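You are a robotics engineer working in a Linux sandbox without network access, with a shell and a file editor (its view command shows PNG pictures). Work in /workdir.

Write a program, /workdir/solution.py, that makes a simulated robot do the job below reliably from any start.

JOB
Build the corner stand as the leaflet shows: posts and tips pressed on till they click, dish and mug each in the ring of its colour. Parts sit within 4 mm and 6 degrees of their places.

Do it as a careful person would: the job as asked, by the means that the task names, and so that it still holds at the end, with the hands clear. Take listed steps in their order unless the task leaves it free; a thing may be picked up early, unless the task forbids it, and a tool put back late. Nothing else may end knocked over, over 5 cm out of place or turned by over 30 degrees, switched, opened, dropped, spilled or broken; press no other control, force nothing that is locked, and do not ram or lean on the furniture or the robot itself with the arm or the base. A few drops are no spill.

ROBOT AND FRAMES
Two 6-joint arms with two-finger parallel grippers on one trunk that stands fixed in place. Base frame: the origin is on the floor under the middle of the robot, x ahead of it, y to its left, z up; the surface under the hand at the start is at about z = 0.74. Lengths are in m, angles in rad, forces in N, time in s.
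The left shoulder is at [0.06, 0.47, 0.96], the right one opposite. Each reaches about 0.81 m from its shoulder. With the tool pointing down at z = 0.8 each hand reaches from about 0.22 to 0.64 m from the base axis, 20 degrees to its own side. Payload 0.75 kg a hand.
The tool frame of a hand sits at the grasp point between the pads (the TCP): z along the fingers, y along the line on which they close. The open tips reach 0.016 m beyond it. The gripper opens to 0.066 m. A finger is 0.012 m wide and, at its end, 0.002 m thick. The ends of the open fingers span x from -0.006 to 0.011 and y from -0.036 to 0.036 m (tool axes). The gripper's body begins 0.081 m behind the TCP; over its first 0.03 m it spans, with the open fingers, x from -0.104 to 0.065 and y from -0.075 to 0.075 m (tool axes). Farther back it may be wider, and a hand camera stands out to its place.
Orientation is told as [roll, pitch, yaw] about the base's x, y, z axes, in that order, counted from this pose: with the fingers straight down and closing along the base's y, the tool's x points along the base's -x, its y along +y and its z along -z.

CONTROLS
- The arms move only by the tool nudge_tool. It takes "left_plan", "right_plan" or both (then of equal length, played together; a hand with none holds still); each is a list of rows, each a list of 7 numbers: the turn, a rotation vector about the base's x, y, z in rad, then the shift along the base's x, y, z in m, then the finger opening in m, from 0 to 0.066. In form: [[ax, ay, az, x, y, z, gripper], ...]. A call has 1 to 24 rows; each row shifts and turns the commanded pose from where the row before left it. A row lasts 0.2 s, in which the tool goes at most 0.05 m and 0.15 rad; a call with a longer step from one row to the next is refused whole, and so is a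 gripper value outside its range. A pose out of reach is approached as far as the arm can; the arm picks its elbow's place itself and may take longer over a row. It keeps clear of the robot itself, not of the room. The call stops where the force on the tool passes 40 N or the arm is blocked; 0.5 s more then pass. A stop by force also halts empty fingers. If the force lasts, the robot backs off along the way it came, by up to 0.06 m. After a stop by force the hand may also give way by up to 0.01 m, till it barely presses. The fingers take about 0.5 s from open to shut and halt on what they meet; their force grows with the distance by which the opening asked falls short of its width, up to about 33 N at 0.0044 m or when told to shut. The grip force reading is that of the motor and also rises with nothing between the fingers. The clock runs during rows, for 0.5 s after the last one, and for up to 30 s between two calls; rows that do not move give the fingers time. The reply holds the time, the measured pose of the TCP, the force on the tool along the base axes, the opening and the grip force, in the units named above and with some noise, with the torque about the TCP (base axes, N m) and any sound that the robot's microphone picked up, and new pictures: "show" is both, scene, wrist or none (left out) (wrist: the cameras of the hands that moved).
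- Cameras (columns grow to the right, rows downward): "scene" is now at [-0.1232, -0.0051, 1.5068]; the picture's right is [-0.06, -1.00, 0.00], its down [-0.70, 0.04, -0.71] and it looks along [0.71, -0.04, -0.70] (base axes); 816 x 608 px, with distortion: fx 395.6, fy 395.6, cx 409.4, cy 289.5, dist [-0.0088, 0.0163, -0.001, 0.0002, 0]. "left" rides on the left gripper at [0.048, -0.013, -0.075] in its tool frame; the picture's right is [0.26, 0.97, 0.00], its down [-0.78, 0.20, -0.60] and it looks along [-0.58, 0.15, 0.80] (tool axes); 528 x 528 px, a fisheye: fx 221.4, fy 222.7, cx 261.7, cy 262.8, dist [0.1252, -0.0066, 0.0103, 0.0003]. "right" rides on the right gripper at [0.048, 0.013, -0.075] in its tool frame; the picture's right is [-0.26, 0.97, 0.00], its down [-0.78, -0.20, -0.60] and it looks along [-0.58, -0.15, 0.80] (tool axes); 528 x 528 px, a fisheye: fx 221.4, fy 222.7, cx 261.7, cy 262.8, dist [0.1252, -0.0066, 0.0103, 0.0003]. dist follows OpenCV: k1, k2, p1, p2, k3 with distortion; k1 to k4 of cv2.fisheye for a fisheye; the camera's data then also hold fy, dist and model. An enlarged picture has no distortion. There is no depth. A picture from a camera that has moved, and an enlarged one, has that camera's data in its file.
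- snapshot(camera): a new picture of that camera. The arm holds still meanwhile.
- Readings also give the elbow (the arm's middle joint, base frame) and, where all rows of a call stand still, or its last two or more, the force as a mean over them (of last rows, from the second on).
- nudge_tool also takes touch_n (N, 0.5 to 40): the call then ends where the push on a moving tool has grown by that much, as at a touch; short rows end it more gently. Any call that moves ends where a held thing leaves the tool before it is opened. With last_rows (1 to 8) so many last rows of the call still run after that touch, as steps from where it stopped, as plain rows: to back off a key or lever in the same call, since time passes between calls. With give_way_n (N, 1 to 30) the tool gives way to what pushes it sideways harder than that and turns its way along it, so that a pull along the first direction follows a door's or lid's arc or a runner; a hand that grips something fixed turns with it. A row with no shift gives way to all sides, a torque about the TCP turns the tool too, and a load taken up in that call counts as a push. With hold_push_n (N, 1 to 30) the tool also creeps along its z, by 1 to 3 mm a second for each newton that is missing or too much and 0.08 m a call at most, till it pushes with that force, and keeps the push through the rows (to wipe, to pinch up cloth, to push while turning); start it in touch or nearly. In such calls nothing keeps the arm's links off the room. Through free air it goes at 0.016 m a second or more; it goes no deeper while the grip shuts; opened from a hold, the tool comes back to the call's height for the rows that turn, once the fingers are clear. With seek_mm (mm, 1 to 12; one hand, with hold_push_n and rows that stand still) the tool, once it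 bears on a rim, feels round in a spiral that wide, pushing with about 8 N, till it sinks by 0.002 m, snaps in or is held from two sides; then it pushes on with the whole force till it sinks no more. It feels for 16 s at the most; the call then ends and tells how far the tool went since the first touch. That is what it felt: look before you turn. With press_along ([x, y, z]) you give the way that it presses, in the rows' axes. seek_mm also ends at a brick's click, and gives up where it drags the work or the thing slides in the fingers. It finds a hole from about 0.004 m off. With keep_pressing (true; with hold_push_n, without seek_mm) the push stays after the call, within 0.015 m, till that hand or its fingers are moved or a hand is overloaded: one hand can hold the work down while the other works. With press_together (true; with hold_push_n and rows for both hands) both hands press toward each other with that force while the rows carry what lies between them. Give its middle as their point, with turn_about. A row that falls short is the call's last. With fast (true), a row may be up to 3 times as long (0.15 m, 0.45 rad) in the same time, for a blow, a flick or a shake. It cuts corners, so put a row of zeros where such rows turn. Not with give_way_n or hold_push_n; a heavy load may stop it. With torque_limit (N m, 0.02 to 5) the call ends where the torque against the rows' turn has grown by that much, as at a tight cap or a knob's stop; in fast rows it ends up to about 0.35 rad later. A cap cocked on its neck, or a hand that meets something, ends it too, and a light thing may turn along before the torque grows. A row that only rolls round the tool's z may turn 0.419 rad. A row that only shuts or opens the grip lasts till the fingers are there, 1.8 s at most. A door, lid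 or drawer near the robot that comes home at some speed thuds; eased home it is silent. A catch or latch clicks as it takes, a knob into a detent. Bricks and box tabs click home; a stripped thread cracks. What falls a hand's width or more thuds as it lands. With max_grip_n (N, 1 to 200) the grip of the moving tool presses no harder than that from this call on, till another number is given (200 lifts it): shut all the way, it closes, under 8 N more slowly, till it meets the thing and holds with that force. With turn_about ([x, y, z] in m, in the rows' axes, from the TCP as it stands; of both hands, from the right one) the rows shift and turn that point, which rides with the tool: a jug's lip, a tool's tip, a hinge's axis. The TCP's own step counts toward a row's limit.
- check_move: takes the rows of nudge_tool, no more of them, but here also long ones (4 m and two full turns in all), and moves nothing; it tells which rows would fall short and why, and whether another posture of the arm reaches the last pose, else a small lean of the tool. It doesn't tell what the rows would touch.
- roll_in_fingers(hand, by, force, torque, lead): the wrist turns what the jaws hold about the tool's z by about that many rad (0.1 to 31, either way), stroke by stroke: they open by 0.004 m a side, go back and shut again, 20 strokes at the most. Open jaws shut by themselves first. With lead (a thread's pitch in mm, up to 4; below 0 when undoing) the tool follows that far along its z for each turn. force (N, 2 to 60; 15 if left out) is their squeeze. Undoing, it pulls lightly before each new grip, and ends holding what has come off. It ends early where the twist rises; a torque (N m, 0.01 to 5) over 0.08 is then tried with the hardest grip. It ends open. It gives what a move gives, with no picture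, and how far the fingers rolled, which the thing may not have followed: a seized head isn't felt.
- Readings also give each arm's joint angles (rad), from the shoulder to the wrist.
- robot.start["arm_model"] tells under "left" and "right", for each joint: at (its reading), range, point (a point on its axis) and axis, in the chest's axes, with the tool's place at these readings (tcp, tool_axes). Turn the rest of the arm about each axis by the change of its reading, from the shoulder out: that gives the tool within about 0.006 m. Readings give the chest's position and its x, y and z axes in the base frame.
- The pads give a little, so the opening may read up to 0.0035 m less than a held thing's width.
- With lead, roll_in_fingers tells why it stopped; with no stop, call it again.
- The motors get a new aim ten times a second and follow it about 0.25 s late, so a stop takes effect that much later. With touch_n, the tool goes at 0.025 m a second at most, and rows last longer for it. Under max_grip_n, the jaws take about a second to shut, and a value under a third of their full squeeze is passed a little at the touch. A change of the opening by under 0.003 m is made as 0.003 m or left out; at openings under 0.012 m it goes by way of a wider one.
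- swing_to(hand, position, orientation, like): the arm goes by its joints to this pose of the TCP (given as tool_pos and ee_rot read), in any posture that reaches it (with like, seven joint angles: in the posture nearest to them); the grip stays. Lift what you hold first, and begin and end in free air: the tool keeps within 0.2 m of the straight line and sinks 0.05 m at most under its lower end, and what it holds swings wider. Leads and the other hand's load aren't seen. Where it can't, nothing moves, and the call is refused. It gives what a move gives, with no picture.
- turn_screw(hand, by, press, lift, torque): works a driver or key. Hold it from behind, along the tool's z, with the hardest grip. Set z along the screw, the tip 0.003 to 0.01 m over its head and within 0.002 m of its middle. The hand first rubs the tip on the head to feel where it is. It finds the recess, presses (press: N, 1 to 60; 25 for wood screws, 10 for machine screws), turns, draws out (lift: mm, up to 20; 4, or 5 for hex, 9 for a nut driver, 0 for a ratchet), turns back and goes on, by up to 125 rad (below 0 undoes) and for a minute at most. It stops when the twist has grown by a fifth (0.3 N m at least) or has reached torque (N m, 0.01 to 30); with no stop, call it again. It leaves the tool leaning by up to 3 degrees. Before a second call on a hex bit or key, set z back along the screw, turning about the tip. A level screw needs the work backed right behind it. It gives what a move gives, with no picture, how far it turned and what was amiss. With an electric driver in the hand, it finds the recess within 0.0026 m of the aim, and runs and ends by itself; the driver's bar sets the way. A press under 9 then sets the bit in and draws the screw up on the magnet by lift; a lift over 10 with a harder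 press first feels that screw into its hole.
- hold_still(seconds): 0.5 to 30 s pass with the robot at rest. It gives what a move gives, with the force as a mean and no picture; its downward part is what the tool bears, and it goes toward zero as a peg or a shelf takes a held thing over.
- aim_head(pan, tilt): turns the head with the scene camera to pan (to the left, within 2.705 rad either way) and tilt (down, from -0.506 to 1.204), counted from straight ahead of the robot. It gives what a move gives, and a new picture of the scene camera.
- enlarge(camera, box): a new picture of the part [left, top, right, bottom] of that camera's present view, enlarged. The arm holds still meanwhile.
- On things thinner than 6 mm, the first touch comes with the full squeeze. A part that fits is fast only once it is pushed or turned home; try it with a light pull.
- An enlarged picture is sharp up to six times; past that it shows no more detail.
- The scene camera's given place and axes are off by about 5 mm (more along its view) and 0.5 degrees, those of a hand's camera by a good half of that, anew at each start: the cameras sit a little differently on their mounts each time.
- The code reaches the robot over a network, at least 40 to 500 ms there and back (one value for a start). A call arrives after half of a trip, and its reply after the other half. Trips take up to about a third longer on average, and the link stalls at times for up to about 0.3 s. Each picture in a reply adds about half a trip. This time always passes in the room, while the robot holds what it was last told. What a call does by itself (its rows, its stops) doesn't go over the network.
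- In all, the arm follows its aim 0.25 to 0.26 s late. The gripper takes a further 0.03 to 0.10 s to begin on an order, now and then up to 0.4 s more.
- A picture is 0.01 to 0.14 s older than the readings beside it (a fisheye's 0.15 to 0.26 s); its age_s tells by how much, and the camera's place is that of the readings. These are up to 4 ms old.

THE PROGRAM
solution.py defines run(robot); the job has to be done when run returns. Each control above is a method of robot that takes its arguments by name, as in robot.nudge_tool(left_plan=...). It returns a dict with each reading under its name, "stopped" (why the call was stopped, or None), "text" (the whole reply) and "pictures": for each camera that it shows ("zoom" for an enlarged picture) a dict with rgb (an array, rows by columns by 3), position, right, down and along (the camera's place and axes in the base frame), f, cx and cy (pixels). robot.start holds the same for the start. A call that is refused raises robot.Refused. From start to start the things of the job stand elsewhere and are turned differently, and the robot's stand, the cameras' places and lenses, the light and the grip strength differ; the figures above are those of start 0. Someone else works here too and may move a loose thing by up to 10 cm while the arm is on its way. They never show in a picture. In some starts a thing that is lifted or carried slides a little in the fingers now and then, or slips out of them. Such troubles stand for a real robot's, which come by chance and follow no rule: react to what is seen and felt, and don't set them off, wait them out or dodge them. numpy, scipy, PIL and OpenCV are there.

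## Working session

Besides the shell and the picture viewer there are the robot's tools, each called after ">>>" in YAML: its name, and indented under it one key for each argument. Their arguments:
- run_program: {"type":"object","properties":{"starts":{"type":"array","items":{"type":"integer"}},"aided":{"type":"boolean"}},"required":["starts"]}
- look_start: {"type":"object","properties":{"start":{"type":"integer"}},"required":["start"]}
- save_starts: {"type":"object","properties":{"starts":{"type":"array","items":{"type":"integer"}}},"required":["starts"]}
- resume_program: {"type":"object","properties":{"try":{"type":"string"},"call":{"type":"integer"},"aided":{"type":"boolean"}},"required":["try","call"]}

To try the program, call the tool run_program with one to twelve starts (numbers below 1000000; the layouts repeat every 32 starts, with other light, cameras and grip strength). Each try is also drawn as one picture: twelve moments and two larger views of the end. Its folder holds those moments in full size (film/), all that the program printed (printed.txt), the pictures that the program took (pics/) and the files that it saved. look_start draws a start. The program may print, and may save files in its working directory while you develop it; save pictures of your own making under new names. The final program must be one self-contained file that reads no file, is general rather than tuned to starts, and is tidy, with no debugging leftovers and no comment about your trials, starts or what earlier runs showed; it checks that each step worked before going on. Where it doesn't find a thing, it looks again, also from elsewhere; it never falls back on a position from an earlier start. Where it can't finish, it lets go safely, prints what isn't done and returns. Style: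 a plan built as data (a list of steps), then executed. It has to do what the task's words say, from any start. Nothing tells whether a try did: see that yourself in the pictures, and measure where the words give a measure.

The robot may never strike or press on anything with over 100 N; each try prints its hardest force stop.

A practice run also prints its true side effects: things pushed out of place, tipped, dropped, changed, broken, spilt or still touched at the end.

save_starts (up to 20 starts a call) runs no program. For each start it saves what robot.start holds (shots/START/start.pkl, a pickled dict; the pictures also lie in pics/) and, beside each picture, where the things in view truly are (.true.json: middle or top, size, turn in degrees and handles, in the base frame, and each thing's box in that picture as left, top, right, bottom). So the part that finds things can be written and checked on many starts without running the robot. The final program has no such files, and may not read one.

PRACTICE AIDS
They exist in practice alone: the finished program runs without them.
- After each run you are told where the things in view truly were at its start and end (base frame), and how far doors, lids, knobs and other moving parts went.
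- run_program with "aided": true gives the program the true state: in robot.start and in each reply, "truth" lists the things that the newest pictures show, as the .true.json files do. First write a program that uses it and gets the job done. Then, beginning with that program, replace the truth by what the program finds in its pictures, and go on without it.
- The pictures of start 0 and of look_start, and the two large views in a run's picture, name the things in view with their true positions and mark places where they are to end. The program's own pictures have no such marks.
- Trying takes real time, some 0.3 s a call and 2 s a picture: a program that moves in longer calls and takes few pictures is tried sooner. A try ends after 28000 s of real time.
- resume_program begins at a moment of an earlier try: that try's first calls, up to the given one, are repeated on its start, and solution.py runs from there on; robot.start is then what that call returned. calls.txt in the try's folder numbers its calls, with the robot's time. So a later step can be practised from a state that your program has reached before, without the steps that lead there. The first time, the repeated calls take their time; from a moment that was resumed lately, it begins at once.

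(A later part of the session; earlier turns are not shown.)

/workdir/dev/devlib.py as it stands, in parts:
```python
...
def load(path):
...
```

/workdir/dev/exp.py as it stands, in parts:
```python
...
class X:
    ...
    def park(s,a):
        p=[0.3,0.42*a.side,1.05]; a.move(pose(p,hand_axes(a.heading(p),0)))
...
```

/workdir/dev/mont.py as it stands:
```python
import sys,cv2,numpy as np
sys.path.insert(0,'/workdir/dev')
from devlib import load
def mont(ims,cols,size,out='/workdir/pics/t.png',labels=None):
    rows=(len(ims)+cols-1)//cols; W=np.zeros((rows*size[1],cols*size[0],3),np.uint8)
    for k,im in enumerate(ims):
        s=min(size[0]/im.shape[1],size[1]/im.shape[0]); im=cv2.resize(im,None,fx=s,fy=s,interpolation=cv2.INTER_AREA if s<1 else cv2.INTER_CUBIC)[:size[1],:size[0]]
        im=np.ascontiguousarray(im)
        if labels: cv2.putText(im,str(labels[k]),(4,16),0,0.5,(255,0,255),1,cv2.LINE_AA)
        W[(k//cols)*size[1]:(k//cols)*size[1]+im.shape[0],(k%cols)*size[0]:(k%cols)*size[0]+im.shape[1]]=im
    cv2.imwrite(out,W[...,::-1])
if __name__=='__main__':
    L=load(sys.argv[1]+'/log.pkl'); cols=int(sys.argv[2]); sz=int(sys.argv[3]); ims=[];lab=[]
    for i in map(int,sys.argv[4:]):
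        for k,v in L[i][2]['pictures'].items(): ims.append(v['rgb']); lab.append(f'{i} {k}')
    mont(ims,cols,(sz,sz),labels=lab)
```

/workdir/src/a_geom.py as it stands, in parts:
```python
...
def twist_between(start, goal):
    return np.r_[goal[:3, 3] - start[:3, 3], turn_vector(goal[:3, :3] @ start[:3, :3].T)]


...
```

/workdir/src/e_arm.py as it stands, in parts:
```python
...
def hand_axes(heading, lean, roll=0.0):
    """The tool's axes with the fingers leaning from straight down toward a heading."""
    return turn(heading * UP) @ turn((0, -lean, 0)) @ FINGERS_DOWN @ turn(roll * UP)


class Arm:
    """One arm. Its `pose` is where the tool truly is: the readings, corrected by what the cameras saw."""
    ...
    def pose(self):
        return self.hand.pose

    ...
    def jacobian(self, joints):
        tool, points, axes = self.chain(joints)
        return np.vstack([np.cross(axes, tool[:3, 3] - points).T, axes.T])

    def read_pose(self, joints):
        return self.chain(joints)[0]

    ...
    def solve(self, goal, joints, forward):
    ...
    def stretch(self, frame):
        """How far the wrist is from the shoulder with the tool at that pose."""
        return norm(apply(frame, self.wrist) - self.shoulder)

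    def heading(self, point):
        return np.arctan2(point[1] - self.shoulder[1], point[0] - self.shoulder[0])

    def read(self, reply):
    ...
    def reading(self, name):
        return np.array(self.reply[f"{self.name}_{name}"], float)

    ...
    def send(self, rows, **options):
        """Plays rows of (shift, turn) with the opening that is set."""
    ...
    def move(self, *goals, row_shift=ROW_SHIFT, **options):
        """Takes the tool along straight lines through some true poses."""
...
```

View /workdir/pics/t.png

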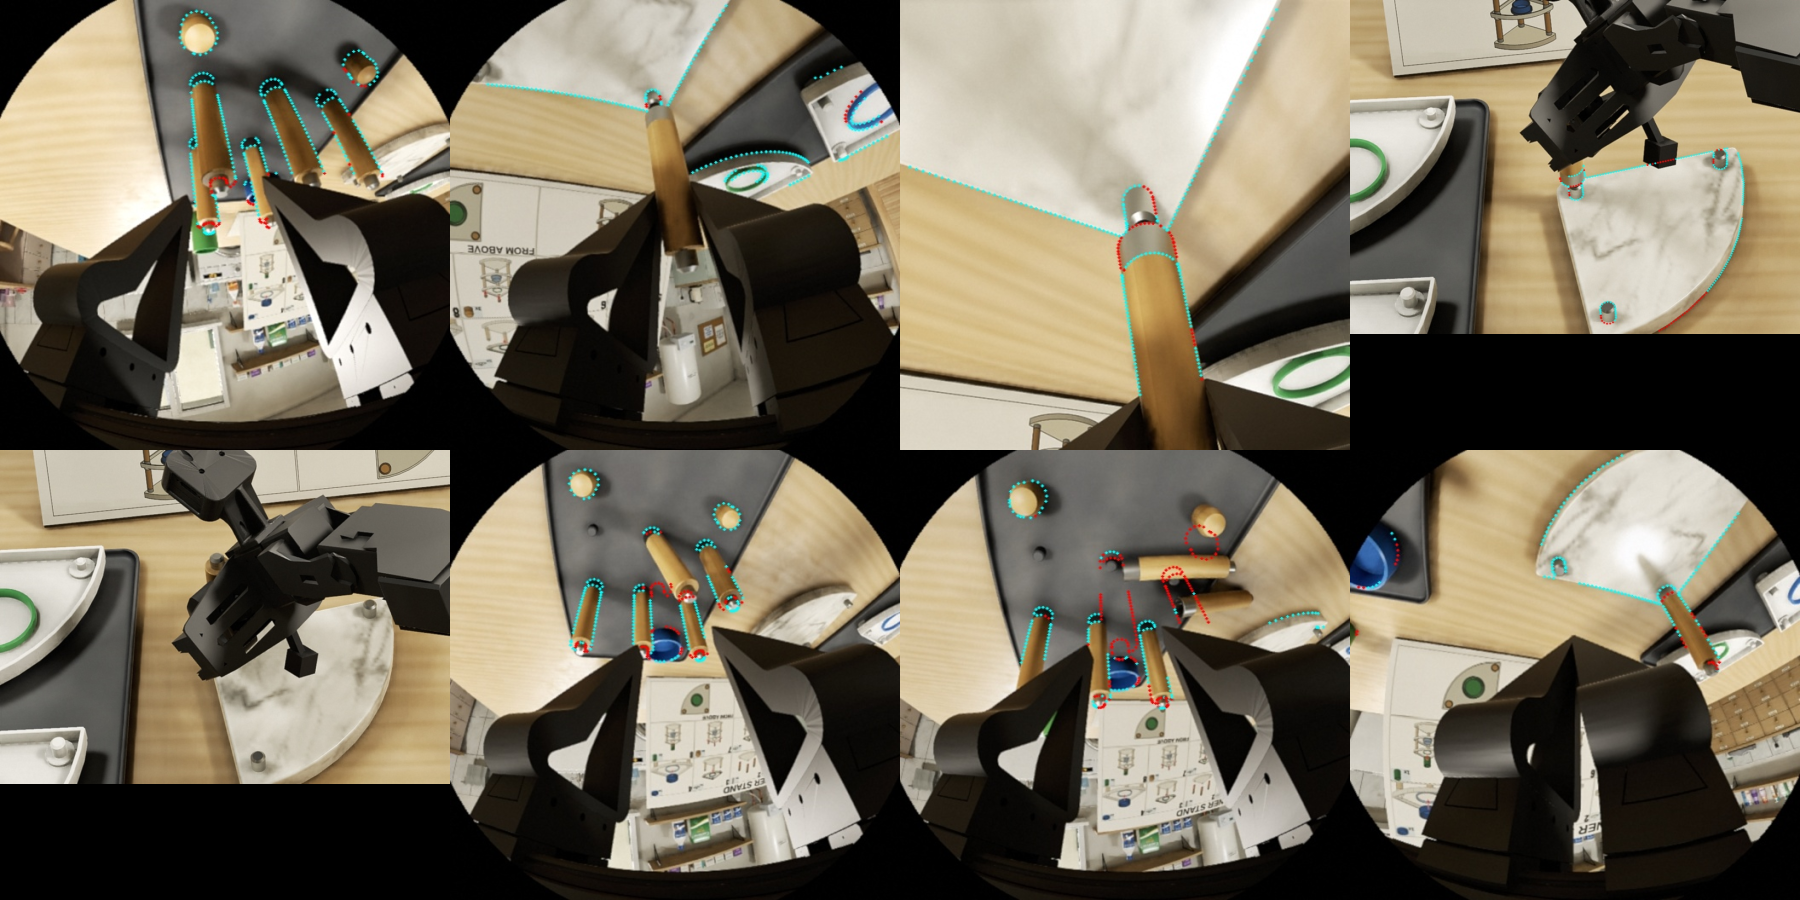

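```bash
cd /workdir && python3 -c "
import sys; sys.path.insert(0,'dev')
from core import *
L=load('runs/010_start0/log.pkl')
for i in list(range(11,17))+list(range(41,62)):
    n,kw,r=L[i]
    rows=np.array(kw.get('right_plan',[[0]*7]))
    print(i,n,len(rows),rows.sum(0)[3:6].round(4),r['right_tool_pos'],r['right_ee_rot'],r['right_ft_force'],r['stopped'])
    if 'truth' in r and i in (16,17,51,54,57): print([(t['centre'],t['tilt']) for t in r['truth'] if t['name']=='bamboo post'])
print(L[47][2]['text'])
for i in (17,51,54): print(i,[(t['centre'],t['tilt']) for t in L[i][2]['truth'] if t['name']=='bamboo post'])
"
```

```text
11 nudge_tool 4 [ 0.0002 -0.0005 -0.0045] [0.4017, -0.3133, 0.8113] [-0.001, -0.611, 0.451] [0.5, 0.2, 1.5] None
12 nudge_tool 1 [0. 0. 0.] [0.4015, -0.3144, 0.8105] [-0.004, -0.607, 0.45] [0.1, 0.0, 3.3] None
13 nudge_tool 8 [0.0062 0.002  0.0303] [0.4017, -0.3134, 0.8305] [-0.005, -0.611, 0.452] [1.1, -1.0, -2.8] None
14 nudge_tool 6 [-0.0008 -0.0019  0.1005] [0.4026, -0.3142, 0.8395] [-0.009, -0.613, 0.447] [0.5, -0.5, -3.3] None
15 nudge_tool 19 [0.0783 0.3681 0.0044] [0.4856, 0.0563, 0.8503] [-0.014, -0.592, 0.909] [1.5, 0.9, 1.4] None
16 nudge_tool 1 [0. 0. 0.] [0.4855, 0.0563, 0.85] [-0.014, -0.592, 0.909] [1.3, 1.2, 1.0] None
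[([0.462, -0.203, 0.792], 0), ([0.465, -0.258, 0.792], 0), ([0.467, -0.313, 0.792], 0), ([0.397, -0.206, 0.792], 0), ([0.399, -0.25, 0.793], 14), ([0.485, 0.057, 0.831], 1)]
41 nudge_tool 4 [ 0.0002 -0.0016 -0.0018] [0.4873, 0.0538, 0.8423] [-0.002, -0.623, 0.918] [2.5, 3.4, -2.0] None
42 nudge_tool 8 [0. 0. 0.] [0.4896, 0.0564, 0.8416] [-0.004, -0.655, 0.918] [0.8, -0.1, 1.5] None
43 nudge_tool 8 [0. 0. 0.] [0.4917, 0.059, 0.8377] [-0.004, -0.677, 0.918] [-0.5, -1.4, 8.3] None
44 nudge_tool 8 [0. 0. 0.] [0.4938, 0.0611, 0.8369] [-0.005, -0.695, 0.918] [-2.1, -1.9, 12.2] None
45 nudge_tool 8 [0. 0. 0.] [0.4961, 0.0639, 0.8356] [-0.007, -0.716, 0.92] [0.7, 1.2, 15.0] None
46 nudge_tool 8 [0. 0. 0.] [0.4984, 0.0685, 0.8319] [-0.011, -0.745, 0.923] [1.7, 2.2, 19.7] None
47 nudge_tool 8 [0. 0. 0.] [0.4959, 0.0656, 0.7837] [-0.009, -0.716, 0.923] [-1.4, -1.2, 15.4] NoneTraceback (most recent call last):
  File "<string>", line 8, in <module>
    print(i,n,len(rows),rows.sum(0)[3:6].round(4),r['right_tool_pos'],r['right_ee_rot'],r['right_ft_force'],r['stopped'])
                                                  ~^^^^^^^^^^^^^^^^^^
KeyError: 'right_tool_pos'
```

```bash
cd /workdir && python3 -c "
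import sys; sys.path.insert(0,'dev')
from core import *
L=load('runs/010_start0/log.pkl')
print(L[14][2]['text']); print(np.array(L[14][1]['right_plan'])); print(L[14][1].keys()); print(L[14][2].keys())
print(L[47][2]['text'])
print(np.array(L[13][1]['right_plan']))
print(np.array(L[15][1]['right_plan'])[:6])
"
```

```text
time: 19.2
left_tool_pos: [0.2973, 0.4203, 1.0584]
left_ee_rot: [-0.025, 0.004, -0.204]
left_ft_force: [1.6, -0.2, 0.2]
left_torque: [0.04, -0.05, 0.0]
left_finger_gap: 0.0659
left_gripper_force: 0.1
left_joint angles: [0.187, -0.382, 0.0, 1.962, 0.024, 1.567, -0.019]
left_elbow: [0.0042, 0.4798, 1.261]
right_tool_pos: [0.4026, -0.3142, 0.8395]
right_ee_rot: [-0.009, -0.613, 0.447]
right_ft_force: [0.5, -0.5, -3.3]
right_torque: [0.1, -0.13, 0.02]
right_finger_gap: 0.0164
right_gripper_force: 32.8
right_joint angles: [0.426, 0.113, 0.0, 2.433, -0.244, -0.016, 0.227]
right_elbow: [0.1449, -0.4322, 1.251]
right hand out of reach, approached as far as the arm can: row 1 (row 1: the arm can't take that pose from this posture; short by 0.015 m and 0.0 rad)
right joints allow a turn about the tool's z of: [4.189, -5.411]
chest position: [-0.0001, 0.0, 0.9601]
chest axes: [[1.0, 0.0, 0.0], [0.0, 1.0, 0.0], [0.0, 0.0, 1.0]]
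head pan, tilt: [-0.061, 0.782]
[[ 0.0033  0.0013  0.0016 -0.0006  0.0006  0.0252  0.    ]
 [-0.0044 -0.0015 -0.0027  0.     -0.0012  0.0251  0.    ]
 [-0.0019 -0.0009 -0.0021 -0.0001 -0.0007  0.0251  0.    ]
 [-0.0009 -0.0004 -0.0013 -0.0001 -0.0004  0.0151  0.    ]
 [-0.0004 -0.0002 -0.0006 -0.     -0.0002  0.0075  0.    ]
 [-0.0001 -0.0001 -0.0002 -0.     -0.0001  0.0025  0.    ]]
dict_keys(['right_plan'])
dict_keys(['stopped', 'text', 'time', 'left_tool_pos', 'left_ee_rot', 'left_ft_force', 'left_torque', 'left_finger_gap', 'left_gripper_force', 'left_joint angles', 'left_elbow', 'right_tool_pos', 'right_ee_rot', 'right_ft_force', 'right_torque', 'right_finger_gap', 'right_gripper_force', 'right_joint angles', 'right_elbow', 'right hand out of reach, approached as far as the arm can', "right joints allow a turn about the tool's z of", 'chest position', 'chest axes', 'head pan, tilt', 'truth', 'pictures'])
time: 63.3
left_tool_pos: [0.2965, 0.4205, 1.0589]
left_ee_rot: [-0.026, 0.002, -0.202]
left_ft_force: [0.5, 0.2, -0.3]
left_mean force: [0.21, -0.08, 0.02]
left_torque: [-0.01, 0.02, -0.02]
left_finger_gap: 0.0659
left_gripper_force: 0.1
left_joint angles: [0.185, -0.386, 0.0, 1.962, 0.026, 1.569, -0.019]
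left_elbow: [0.0031, 0.481, 1.26]
right_tool_pos: [0.4959, 0.0656, 0.7837]
right_ee_rot: [-0.009, -0.716, 0.923]
right_ft_force: [-1.4, -1.2, 15.4]
right_mean force: [0.28, 1.37, 18.21]
right_torque: [-0.29, 0.11, -0.02]
right_finger_gap: 0.0125
right_gripper_force: 32.9
right_joint angles: [0.883, 1.033, 0.0, 0.977, 0.042, 0.417, -0.07]
right_elbow: [0.2431, -0.2468, 1.0621]
right joints allow a turn about the tool's z of: [3.142, -2.967]
chest position: [-0.0003, 0.0, 0.9601]
chest axes: [[1.0, 0.0, 0.0003], [0.0, 1.0, 0.0], [-0.0003, 0.0, 1.0]]
head pan, tilt: [-0.061, 0.782]
heard: snap
[[ 0.0033 -0.0082  0.0001  0.002   0.0009  0.0051  0.    ]
 [ 0.0033 -0.0082  0.0001  0.002   0.0009  0.0051  0.    ]
 [ 0.0033 -0.0082  0.0001  0.002   0.0009  0.0051  0.    ]
 [-0.0006 -0.0003 -0.0004  0.     -0.0002  0.005   0.    ]
 [-0.0007 -0.0004 -0.0005  0.     -0.0002  0.005   0.    ]
 [-0.0005 -0.0003 -0.0004  0.     -0.0001  0.003   0.    ]
 [-0.0002 -0.0002 -0.0002  0.     -0.0001  0.0015  0.    ]
 [-0.0001 -0.0001 -0.0001  0.     -0.      0.0005  0.    ]]
[[-0.0122  0.0175  0.0367  0.004   0.0279  0.0013  0.    ]
 [ 0.      0.0006  0.0355  0.0063  0.0286  0.0094  0.    ]
 [-0.0007 -0.0001  0.0357  0.0064  0.0285  0.0094  0.    ]
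 [-0.0007 -0.0001  0.0356  0.0064  0.0285  0.0094  0.    ]
 [-0.0006  0.      0.0355  0.0064  0.0285  0.0094  0.    ]
 [-0.0006  0.0001  0.0354  0.0064  0.0285  0.0093  0.    ]]
```

```bash
cd /workdir && python3 -c "
import sys; sys.path.insert(0,'dev')
from core import *
L=load('runs/010_start0/log.pkl')
class R: start=L[0][2]
a=Arm(R,'right')
print(a.limits, a.span)
for i in range(15,42):
    n,kw,r=L[i]
    if n!='nudge_tool': continue
    q0=a.joints; a.read(r); rows=np.array(kw['right_plan'])
    tw=np.r_[rows.sum(0)[3:6],rows.sum(0)[:3]]
    dq=np.linalg.solve(a.jacobian(q0),tw)
    print(i,'cmd',(dq*1e3).round(0),'got',((a.joints-q0)*1e3).round(0),'str %.3f'%a.stretch(a.pose),[v[-50:] for k,v in r.items() if 'reach' in k])
print(a.joints)
"
```

```text
[[-3.0543  3.0543]
 [-1.8151  1.2217]
 [ 0.0349  3.1067]
 [-3.0543  3.0543]
 [-1.8326  2.1991]
 [-3.0543  3.0543]] 0.6058758112732237
15 cmd [ 957.  539. -665.   -9.  155.  494.] got [ 671.  917. -691.   -6. -831. -228.] str 0.568 []
16 cmd [ 0. -0.  0.  0.  0. -0.] got [ 0.  0.  1. -0. -1.  0.] str 0.568 []
20 cmd [-6.  0. -0.  0. -5. -6.] got [ -3.   2.  11.  -1. -13.  -2.] str 0.567 []
21 cmd [-0.  0. -0.  2. -9. -7.] got [ -3.  -0.   1.  13.  -6. -22.] str 0.567 []
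22 cmd [ 0.  0. -0.  4. -4.  6.] got [-0.  1. -5. -6.  2. 10.] str 0.567 []
23 cmd [ -0.  -0.   0.  11.  -1. -12.] got [ -1.  -0.   2.  21.  -7. -19.] str 0.567 []
24 cmd [-2. -0.  0.  0.  9. -0.] got [-2.  1.  6.  6. -6. -5.] str 0.567 []
25 cmd [ -1. -32.   0.  -0.  11.  -0.] got [-1. -2. -2. -3. 23.  4.] str 0.567 []
28 cmd [  0.  -0.   0.   3. -21.  -7.] got [  0.  -1.  -6.  -7. -17.   1.] str 0.568 []
29 cmd [ 0.  0. 10.  9. -0. -8.] got [  0.  -2.   6.  10.  -6. -13.] str 0.567 []
30 cmd [-0.  0.  9.  0.  0.  8.] got [ 1. -1. 18. -2. -6.  8.] str 0.565 []
31 cmd [ 0. -0.  0. -0. -8. -5.] got [-0. -0. -1.  6.  2. -3.] str 0.565 []
32 cmd [-1. -0.  0. -0. -7. -4.] got [-1.  1. -3. -1. -5. -1.] str 0.566 []
33 cmd [  0.  -0.  24.  -0. -32.   0.] got [ -0.  -3.  21.   1. -34.  -3.] str 0.563 []
36 cmd [ 0. -3.  9.  3. -0. -4.] got [ -0.  -2.  21.   0. -11.  -1.] str 0.561 []
37 cmd [ 0. -5.  0.  4. -4. -4.] got [ 0.  1. -7. -2.  8.  0.] str 0.562 []
38 cmd [-0. -2.  0.  5. -4. -3.] got [ 0. -2. -0.  5. -5. -3.] str 0.562 []
39 cmd [ 0. -2.  2. -0. -0. -2.] got [-1. -1. -1.  1. -0. -1.] str 0.562 []
40 cmd [ 0.  0.  2.  2.  0. -3.] got [  0.  -2.  -0.   7.  -1. -11.] str 0.562 []
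41 cmd [ -0.   0.   4. -10.  -0.  13.] got [ 0. -2.  3. -9.  2. 11.] str 0.561 []
[ 0.8806  0.9142  0.9669  0.0332  0.6389 -0.0579]
```

```bash
cd /workdir
cat > solution.py <<'E'
import sys; sys.path.insert(0,'/workdir/dev')
from exp import *
def run(robot):
    x=X(robot); a=x.arms['right']; x.park(x.arms['left']); x.park(a)
    def step(dq,shares,tag):
        q0=a.joints; tw=twist_between(a.read_pose(q0),a.read_pose(q0+np.array(dq)*1e-3)); j0=np.delete(a.reading('joint angles'),2)
        a.send([tw*s for s in shares]); print(tag,'cmd',dq,'got',((a.joints-q0)*1e3).round(1),'raw',((np.delete(a.reading('joint angles'),2)-j0)*1e3).round(0),'F',a.reading('ft_force'))
    for p,lean in (([0.485,0.055,0.90],0.6),([0.45,-0.15,0.93],0.2)):
        a.move(pose(p,hand_axes(a.heading(p),lean))); print('at',a.joints,a.stretch(a.pose))
        for k in range(3): step([0]*6,[1],'zero')
        for k in range(6): step([0,0,0,0,0,0.02],[1],'tiny')
        for k in range(5): step([0,0,0,0,0,0.02],[1,1,1,1],'tiny4')
        for k in range(5): step([3,0,0,0,0,0],[1],'waist')
        for k in range(5): step([3,0,0,0,0,0],[.5,.35,.15,0],'waist4')
        for k in range(5): step([0,0,0,0,4,0],[1],'wrist')
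        for k in range(8): step([0,4,0,0,0,0],[1],'shoulder')
E
```

```text
(no output)
```

>>> run_program:
  starts: [0]

```text
start 0: the program ran to its end; ended at 82 s after 78 calls; force stops 0; side effects: none; picture: runs/011_start0/film.png
truly, at the start (base frame, m): marble stand base middle [0.444, -0.011, 0.756], turned -78.0 degrees; soap shelf middle [0.342, 0.22, 0.759], turned -90.0 degrees; mug shelf middle [0.512, 0.22, 0.758], turned -90.0 degrees; round soap dish middle [0.545, -0.211, 0.757], turned -87.0 degrees; tooth mug middle [0.668, -0.289, 0.777], turned -143.0 degrees; bamboo post middle [0.462, -0.203, 0.792], turned -87.0 degrees; bamboo post middle [0.465, -0.258, 0.792], turned -87.0 degrees; bamboo post middle [0.467, -0.313, 0.792], turned -87.0 degrees; bamboo post middle [0.397, -0.206, 0.792], turned -87.0 degrees; bamboo post middle [0.4, -0.261, 0.792], turned -87.0 degrees; bamboo post middle [0.403, -0.316, 0.792], turned -87.0 degrees; post tip middle [0.283, -0.27, 0.756], turned -163.0 degrees; post tip middle [0.359, -0.204, 0.756], turned 147.0 degrees; post tip middle [0.364, -0.324, 0.756], turned 146.0 degrees; black shelf tray middle [0.427, 0.22, 0.745], turned -90.0 degrees; black post tray middle [0.43, -0.26, 0.747], turned -87.0 degrees
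truly, at the end (base frame, m): marble stand base middle [0.444, -0.011, 0.756], turned -78.0 degrees; soap shelf middle [0.342, 0.22, 0.759], turned -90.0 degrees; mug shelf middle [0.512, 0.22, 0.758], turned -90.0 degrees; round soap dish middle [0.545, -0.211, 0.757], turned -87.0 degrees; tooth mug middle [0.668, -0.289, 0.777], turned -143.0 degrees; bamboo post middle [0.462, -0.203, 0.792], turned -87.0 degrees; bamboo post middle [0.465, -0.258, 0.792], turned -87.0 degrees; bamboo post middle [0.467, -0.313, 0.792], turned -87.0 degrees; bamboo post middle [0.397, -0.206, 0.792], turned -87.0 degrees; bamboo post middle [0.4, -0.261, 0.792], turned -87.0 degrees; bamboo post middle [0.403, -0.316, 0.792], turned -87.0 degrees; post tip middle [0.283, -0.27, 0.756], turned -163.0 degrees; post tip middle [0.359, -0.204, 0.756], turned 147.0 degrees; post tip middle [0.364, -0.324, 0.756], turned 146.0 degrees; black post tray middle [0.43, -0.26, 0.747], turned -87.0 degrees; corner stand leaflet middle [0.745, 0.005, 0.873], turned -85.0 degrees
 2.   0.2  0.2] raw [ 0. -2.  0.  0.  0.  2.] F [ 1.6  1.6 -0.7]
waist cmd [3, 0, 0, 0, 0, 0] got [ 3.5 -2.1  3.3 -0.7 -3.2  3.7] raw [4. 0. 0. 0. 0. 3.] F [ 2.4  1.5 -0.5]
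waist cmd [3, 0, 0, 0, 0, 0] got [ 5.5  0.6 -2.6 -3.7  4.  -1.7] raw [ 5.  0.  0. -4.  2.  0.] F [ 0.9  0.6 -1.4]
waist cmd [3, 0, 0, 0, 0, 0] got [ 3.9 -0.1  0.6 -2.7 -0.4  3.1] raw [ 3.  0.  0. -2.  0.  0.] F [ 2.3  1.4 -0.8]
waist cmd [3, 0, 0, 0, 0, 0] got [ 3.3 -1.   1.3 -0.7 -0.3  3.6] raw [2. 0. 0. 0. 0. 4.] F [ 2.5  1.8 -0.1]
waist4 cmd [3, 0, 0, 0, 0, 0] got [-0.1  0.3 -0.5  7.8  0.2 -8.6] raw [ 2. -2.  2.  7.  0. -7.] F [ 2.   2.  -0.7]
waist4 cmd [3, 0, 0, 0, 0, 0] got [ 1.8 -1.8  0.7 -0.4  1.   1.9] raw [0. 0. 0. 0. 2. 0.] F [ 0.1  0.6 -0.9]
waist4 cmd [3, 0, 0, 0, 0, 0] got [ 2.3 -0.5  0.4  1.3  0.1 -1.2] raw [3. 0. 0. 0. 0. 0.] F [ 1.6  1.3 -0.4]
waist4 cmd [3, 0, 0, 0, 0, 0] got [ 7.  -0.3  0.2 -5.6  0.1  2.6] raw [ 7.  0.  0. -5.  0.  2.] F [ 2.2  2.4 -0.9]
waist4 cmd [3, 0, 0, 0, 0, 0] got [ 1.6 -0.9  1.7  0.5 -0.9 -2.6] raw [ 2. -1.  0.  0.  0.  0.] F [ 1.8  0.8 -1.2]
wrist cmd [0, 0, 0, 0, 4, 0] got [ 1.2 -0.1 -0.1 -2.5  0.3  2.3] raw [2. 0. 0. 0. 0. 0.] F [ 2.3  0.6 -0.1]
wrist cmd [0, 0, 0, 0, 4, 0] got [ 0.1  0.8 -1.8 -0.   5.   0.1] raw [0. 0. 0. 0. 3. 0.] F [ 1.3  0.9 -0.5]
wrist cmd [0, 0, 0, 0, 4, 0] got [-0.1  0.2 -0.6  0.   0.4 -0.2] raw [0. 0. 0. 0. 0. 0.] F [3.1 2.2 0.4]
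wrist cmd [0, 0, 0, 0, 4, 0] got [-0.7 -0.8  1.4  6.4  7.5 -1.6] raw [0. 0. 0. 4. 9. 0.] F [ 0.5  0.2 -1.8]
wrist cmd [0, 0, 0, 0, 4, 0] got [ 0.7 -0.5  0.4 -0.2  6.1  0.8] raw [0. 0. 0. 0. 7. 0.] F [-0.3 -0.3 -1. ]
shoulder cmd [0, 4, 0, 0, 0, 0] got [ 0.1 -0.2 -0.2 -0.   1.3  0.1] raw [0. 0. 0. 0. 2. 0.] F [-1.6 -1.1 -1. ]
shoulder cmd [0, 4, 0, 0, 0, 0] got [0. 0. 0. 0. 0. 0.] raw [0. 0. 0. 0. 0. 0.] F [-0.9  0.  -0.2]
shoulder cmd [0, 4, 0, 0, 0, 0] got [-0.2  0.6 -0.8 -5.1 -1.9  0.1] raw [ 0.  0.  0. -6. -2.  1.] F [-0.2 -1.   0.1]
shoulder cmd [0, 4, 0, 0, 0, 0] got [ 0.4  0.4  0.3 -0.5  0.4  2.6] raw [0. 0. 1. 0. 0. 0.] F [-0.4 -0.2 -0.4]
shoulder cmd [0, 4, 0, 0, 0, 0] got [-0.2 -0.8  2.6  0.  -1.9 -0.2] raw [ 0.  0.  0.  0. -2.  0.] F [0.4 0.1 2.3]
shoulder cmd [0, 4, 0, 0, 0, 0] got [ 0.5  3.3 -0.8  2.8  0.5  1.2] raw [0. 3. 0. 4. 0. 0.] F [-1.1  0.   0.3]
shoulder cmd [0, 4, 0, 0, 0, 0] got [-0.   2.2  1.4 -0.  -1.6 -0. ] raw [ 0.  2.  2.  0. -2.  0.] F [-0.6  0.1  1.1]
shoulder cmd [0, 4, 0, 0, 0, 0] got [ 0.2  4.8  3.6 -0.   1.6  0.2] raw [0. 5. 4. 0. 2. 0.] F [-1.2 -1.6 -0.6]
```

```bash
cd /workdir && head -48 runs/011_start0/printed.txt | cut -c1-130
```

```text
at [ 0.89    0.86    0.912  -0.0039  0.7894 -0.0015] 0.5674704464503381
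zero cmd [0, 0, 0, 0, 0, 0] got [ 0.1  0.4 -0.7 -0.1  0.3  0.2] raw [ 0.  1. -2.  0.  0.  0.] F [-4.5 -4.6  0.5]
zero cmd [0, 0, 0, 0, 0, 0] got [-0.   0.7 -1.3  0.   0.6 -0. ] raw [0. 0. 0. 0. 0. 0.] F [-3.3 -5.   0.5]
zero cmd [0, 0, 0, 0, 0, 0] got [-0.  -0.1 -0.2  0.   0.3 -0. ] raw [0. 0. 0. 0. 0. 0.] F [-2.7 -4.5 -0.4]
tiny cmd [0, 0, 0, 0, 0, 0.02] got [ 0.1  0.4 -0.7 -0.1  0.3  0.2] raw [ 0.  0. -2.  0.  2.  0.] F [-2.8 -4.5  0.5]
tiny cmd [0, 0, 0, 0, 0, 0.02] got [ 0.1  0.5 -0.6 -0.1  0.1  0.2] raw [0. 0. 0. 0. 0. 0.] F [-2.9 -4.  -0.4]
tiny cmd [0, 0, 0, 0, 0, 0.02] got [0. 0. 0. 0. 0. 0.] raw [0. 0. 0. 0. 0. 0.] F [-2.2 -3.9  0.1]
tiny cmd [0, 0, 0, 0, 0, 0.02] got [ 0.1  0.4 -0.7 -0.1  0.3  0.2] raw [0. 2. 0. 0. 0. 0.] F [-2.7 -4.1  1.2]
tiny cmd [0, 0, 0, 0, 0, 0.02] got [0. 0. 0. 0. 0. 0.] raw [0. 0. 0. 0. 0. 0.] F [-2.8 -4.1  0.3]
tiny cmd [0, 0, 0, 0, 0, 0.02] got [-0.1  2.  -4.1  0.1  2.1 -0.1] raw [ 0.  0. -1.  0.  0.  0.] F [-2.2 -3.2  0.2]
tiny4 cmd [0, 0, 0, 0, 0, 0.02] got [ 0.   0.1  0.2 -0.  -0.3  0. ] raw [0. 0. 0. 0. 0. 0.] F [-3.1 -3.3  0.2]
tiny4 cmd [0, 0, 0, 0, 0, 0.02] got [-0.5  0.2  0.   3.2 -0.2 -2.6] raw [0. 0. 0. 0. 0. 0.] F [-1.8 -2.9  1.5]
tiny4 cmd [0, 0, 0, 0, 0, 0.02] got [ 0.1  0.5 -0.6 -0.1  0.1  0.2] raw [0. 0. 0. 0. 0. 0.] F [-2.1 -3.3  0.2]
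tiny4 cmd [0, 0, 0, 0, 0, 0.02] got [ 0.   0.1  0.1 -0.  -0.2  0. ] raw [ 0.  2. -2.  0.  0.  0.] F [-0.9 -3.5  0.4]
tiny4 cmd [0, 0, 0, 0, 0, 0.02] got [-0.1  0.5 -0.6  0.8  0.1 -1.5] raw [0. 0. 0. 0. 0. 0.] F [-1.1 -4.   0.3]
waist cmd [3, 0, 0, 0, 0, 0] got [ 1.8 -1.1  2.1  0.1 -1.  -0.3] raw [2. 0. 0. 0. 1. 0.] F [-3.8 -3.8 -0.4]
waist cmd [3, 0, 0, 0, 0, 0] got [  0.9   4.3 -14.3   3.6  11.   -3.5] raw [  2.   5. -16.   5.  13.  -5.] F [-4.4 -5.9  0.1]
waist cmd [3, 0, 0, 0, 0, 0] got [ 4.4  3.  -3.7 -1.1  1.7  1.9] raw [ 3.  2. -2.  0.  0.  0.] F [-3.6 -6.9  0.6]
waist cmd [3, 0, 0, 0, 0, 0] got [ 4.1 -1.3  2.5 -2.7 -2.2  0.3] raw [4. 0. 0. 0. 0. 0.] F [-1.2  0.2  1.5]
waist cmd [3, 0, 0, 0, 0, 0] got [ 4.1  1.2 -2.3 -2.   2.1 -1. ] raw [ 5.  0.  0. -5.  0.  0.] F [-3.8 -3.7  0.4]
waist4 cmd [3, 0, 0, 0, 0, 0] got [ 4.5 -0.8  2.3 -2.7 -2.4  4.8] raw [ 3.  0.  0. -4.  0.  5.] F [-0.6 -0.8  1. ]
waist4 cmd [3, 0, 0, 0, 0, 0] got [  0.3   5.6 -14.2   5.6  12.6  -7. ] raw [  2.   5. -12.   7.  10.  -7.] F [-3.6 -4.8 -0.3]
waist4 cmd [3, 0, 0, 0, 0, 0] got [ 3.6 -0.4  0.4 -0.5 -0.   0.8] raw [4. 0. 0. 0. 0. 0.] F [-2.5 -2.9 -0.2]
waist4 cmd [3, 0, 0, 0, 0, 0] got [ 4.5  1.2 -1.5 -3.4  0.4  6.1] raw [ 3.  0.  0. -3.  0.  6.] F [-2.5 -3.2 -0.1]
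waist4 cmd [3, 0, 0, 0, 0, 0] got [ 1.6  0.4  0.3  1.3 -3.8 -5.4] raw [ 2.  0.  0.  1. -5. -4.] F [ 1.2  1.4 -0.4]
wrist cmd [0, 0, 0, 0, 4, 0] got [ 0.4 -1.7  6.6 -0.3 -3.9  0.6] raw [ 0.  0.  4. -1.  0.  0.] F [1.2 2.4 1. ]
wrist cmd [0, 0, 0, 0, 4, 0] got [-0.2  2.1 -3.2  0.1  5.  -0.2] raw [0. 0. 1. 0. 0. 0.] F [ 1.8  1.9 -0.3]
wrist cmd [0, 0, 0, 0, 4, 0] got [ 0.  -1.1  9.3 -0.1  0.8  0.1] raw [0. 0. 7. 0. 2. 0.] F [-0.9 -1.5 -0.4]
wrist cmd [0, 0, 0, 0, 4, 0] got [ 0.5 -0.4  1.  -0.4  2.4  0.7] raw [0. 0. 0. 1. 3. 0.] F [1.7 2.5 0.8]
wrist cmd [0, 0, 0, 0, 4, 0] got [ 0.5  0.9 -6.  -0.5 14.1  0.7] raw [ 2.  0. -3. -1. 14.  0.] F [-2.9 -4.3  0.1]
shoulder cmd [0, 4, 0, 0, 0, 0] got [-0.2  0.4 -1.1  1.5 -1.3 -1.2] raw [ 0.  0.  0.  0. -3.  0.] F [1.3 0.7 1.6]
shoulder cmd [0, 4, 0, 0, 0, 0] got [ 0.5 -0.3  1.3 -0.4 -1.   0.7] raw [0. 0. 0. 0. 1. 0.] F [-2.  -3.7  0.3]
shoulder cmd [0, 4, 0, 0, 0, 0] got [ 0.3  0.2  2.1 -0.1 -4.3 -1.3] raw [ 0.  2.  0.  0. -3.  0.] F [0.4 0.5 1. ]
shoulder cmd [0, 4, 0, 0, 0, 0] got [-0.  11.6 -8.8  3.2 13.3  0.3] raw [ 0. 10. -9.  3. 12.  0.] F [-4.4 -5.7 -0.4]
shoulder cmd [0, 4, 0, 0, 0, 0] got [ 0.6  2.9  0.8 -2.5 -1.7  3. ] raw [0. 4. 0. 0. 0. 0.] F [-2.3 -2.7  0.2]
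shoulder cmd [0, 4, 0, 0, 0, 0] got [-0.2  1.3  0.9  2.2 -6.2 -0.8] raw [ 0.  2.  0.  2. -5.  0.] F [-0.2 -0.8  1.2]
shoulder cmd [0, 4, 0, 0, 0, 0] got [ 0.1  2.   3.5 -0.1 -2.6  0.2] raw [ 0.  3.  2.  0. -2.  0.] F [-0.3 -0.8  1.4]
shoulder cmd [0, 4, 0, 0, 0, 0] got [-0.2  1.9  1.8  0.1 -1.7 -0.2] raw [ 0.  0.  7.  0. -5.  0.] F [0.2 0.7 0.6]
at [ 0.6843  0.4317  1.4197 -0.0037  1.096  -0.0077] 0.4959819736497599
zero cmd [0, 0, 0, 0, 0, 0] got [-0.1 -0.9  2.7  0.  -0.8 -0.1] raw [0. 0. 1. 0. 2. 0.] F [ 3.6  2.2 -1.6]
zero cmd [0, 0, 0, 0, 0, 0] got [ 0.1 -0.3  0.4 -0.  -0.2  0.1] raw [0. 0. 0. 0. 0. 0.] F [ 3.1  3.6 -0.1]
zero cmd [0, 0, 0, 0, 0, 0] got [ 0.3  0.4 -0.7 -0.1  0.3  0.4] raw [ 0. -2.  0.  0.  0.  0.] F [ 3.8  3.6 -1.2]
tiny cmd [0, 0, 0, 0, 0, 0.02] got [-0.2 -0.3  0.2  0.   0.2 -0.2] raw [0. 0. 0. 0. 0. 0.] F [ 3.8  3.  -0.9]
tiny cmd [0, 0, 0, 0, 0, 0.02] got [-0.  -0.6  0.6  0.  -0.  -0. ] raw [0. 0. 2. 0. 0. 0.] F [ 3.8  2.6 -0.7]
tiny cmd [0, 0, 0, 0, 0, 0.02] got [ 0.1 -0.4  0.2 -0.   0.1  0.1] raw [0. 0. 0. 0. 0. 0.] F [ 1.8  3.  -0.4]
tiny cmd [0, 0, 0, 0, 0, 0.02] got [-0.2 -0.3  0.2  0.   0.2 -0.2] raw [0. 0. 0. 0. 0. 0.] F [ 2.6  2.4 -0.2]
tiny cmd [0, 0, 0, 0, 0, 0.02] got [-0.  -0.5  0.8  0.  -0.3 -0. ] raw [ 0. -1.  0.  0.  0.  0.] F [ 2.3  3.3 -1.6]
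tiny cmd [0, 0, 0, 0, 0, 0.02] got [-0.  -0.1 -0.2  0.   0.3 -0. ] raw [0. 0. 0. 0. 0. 0.] F [2.7 1.9 0. ]
```

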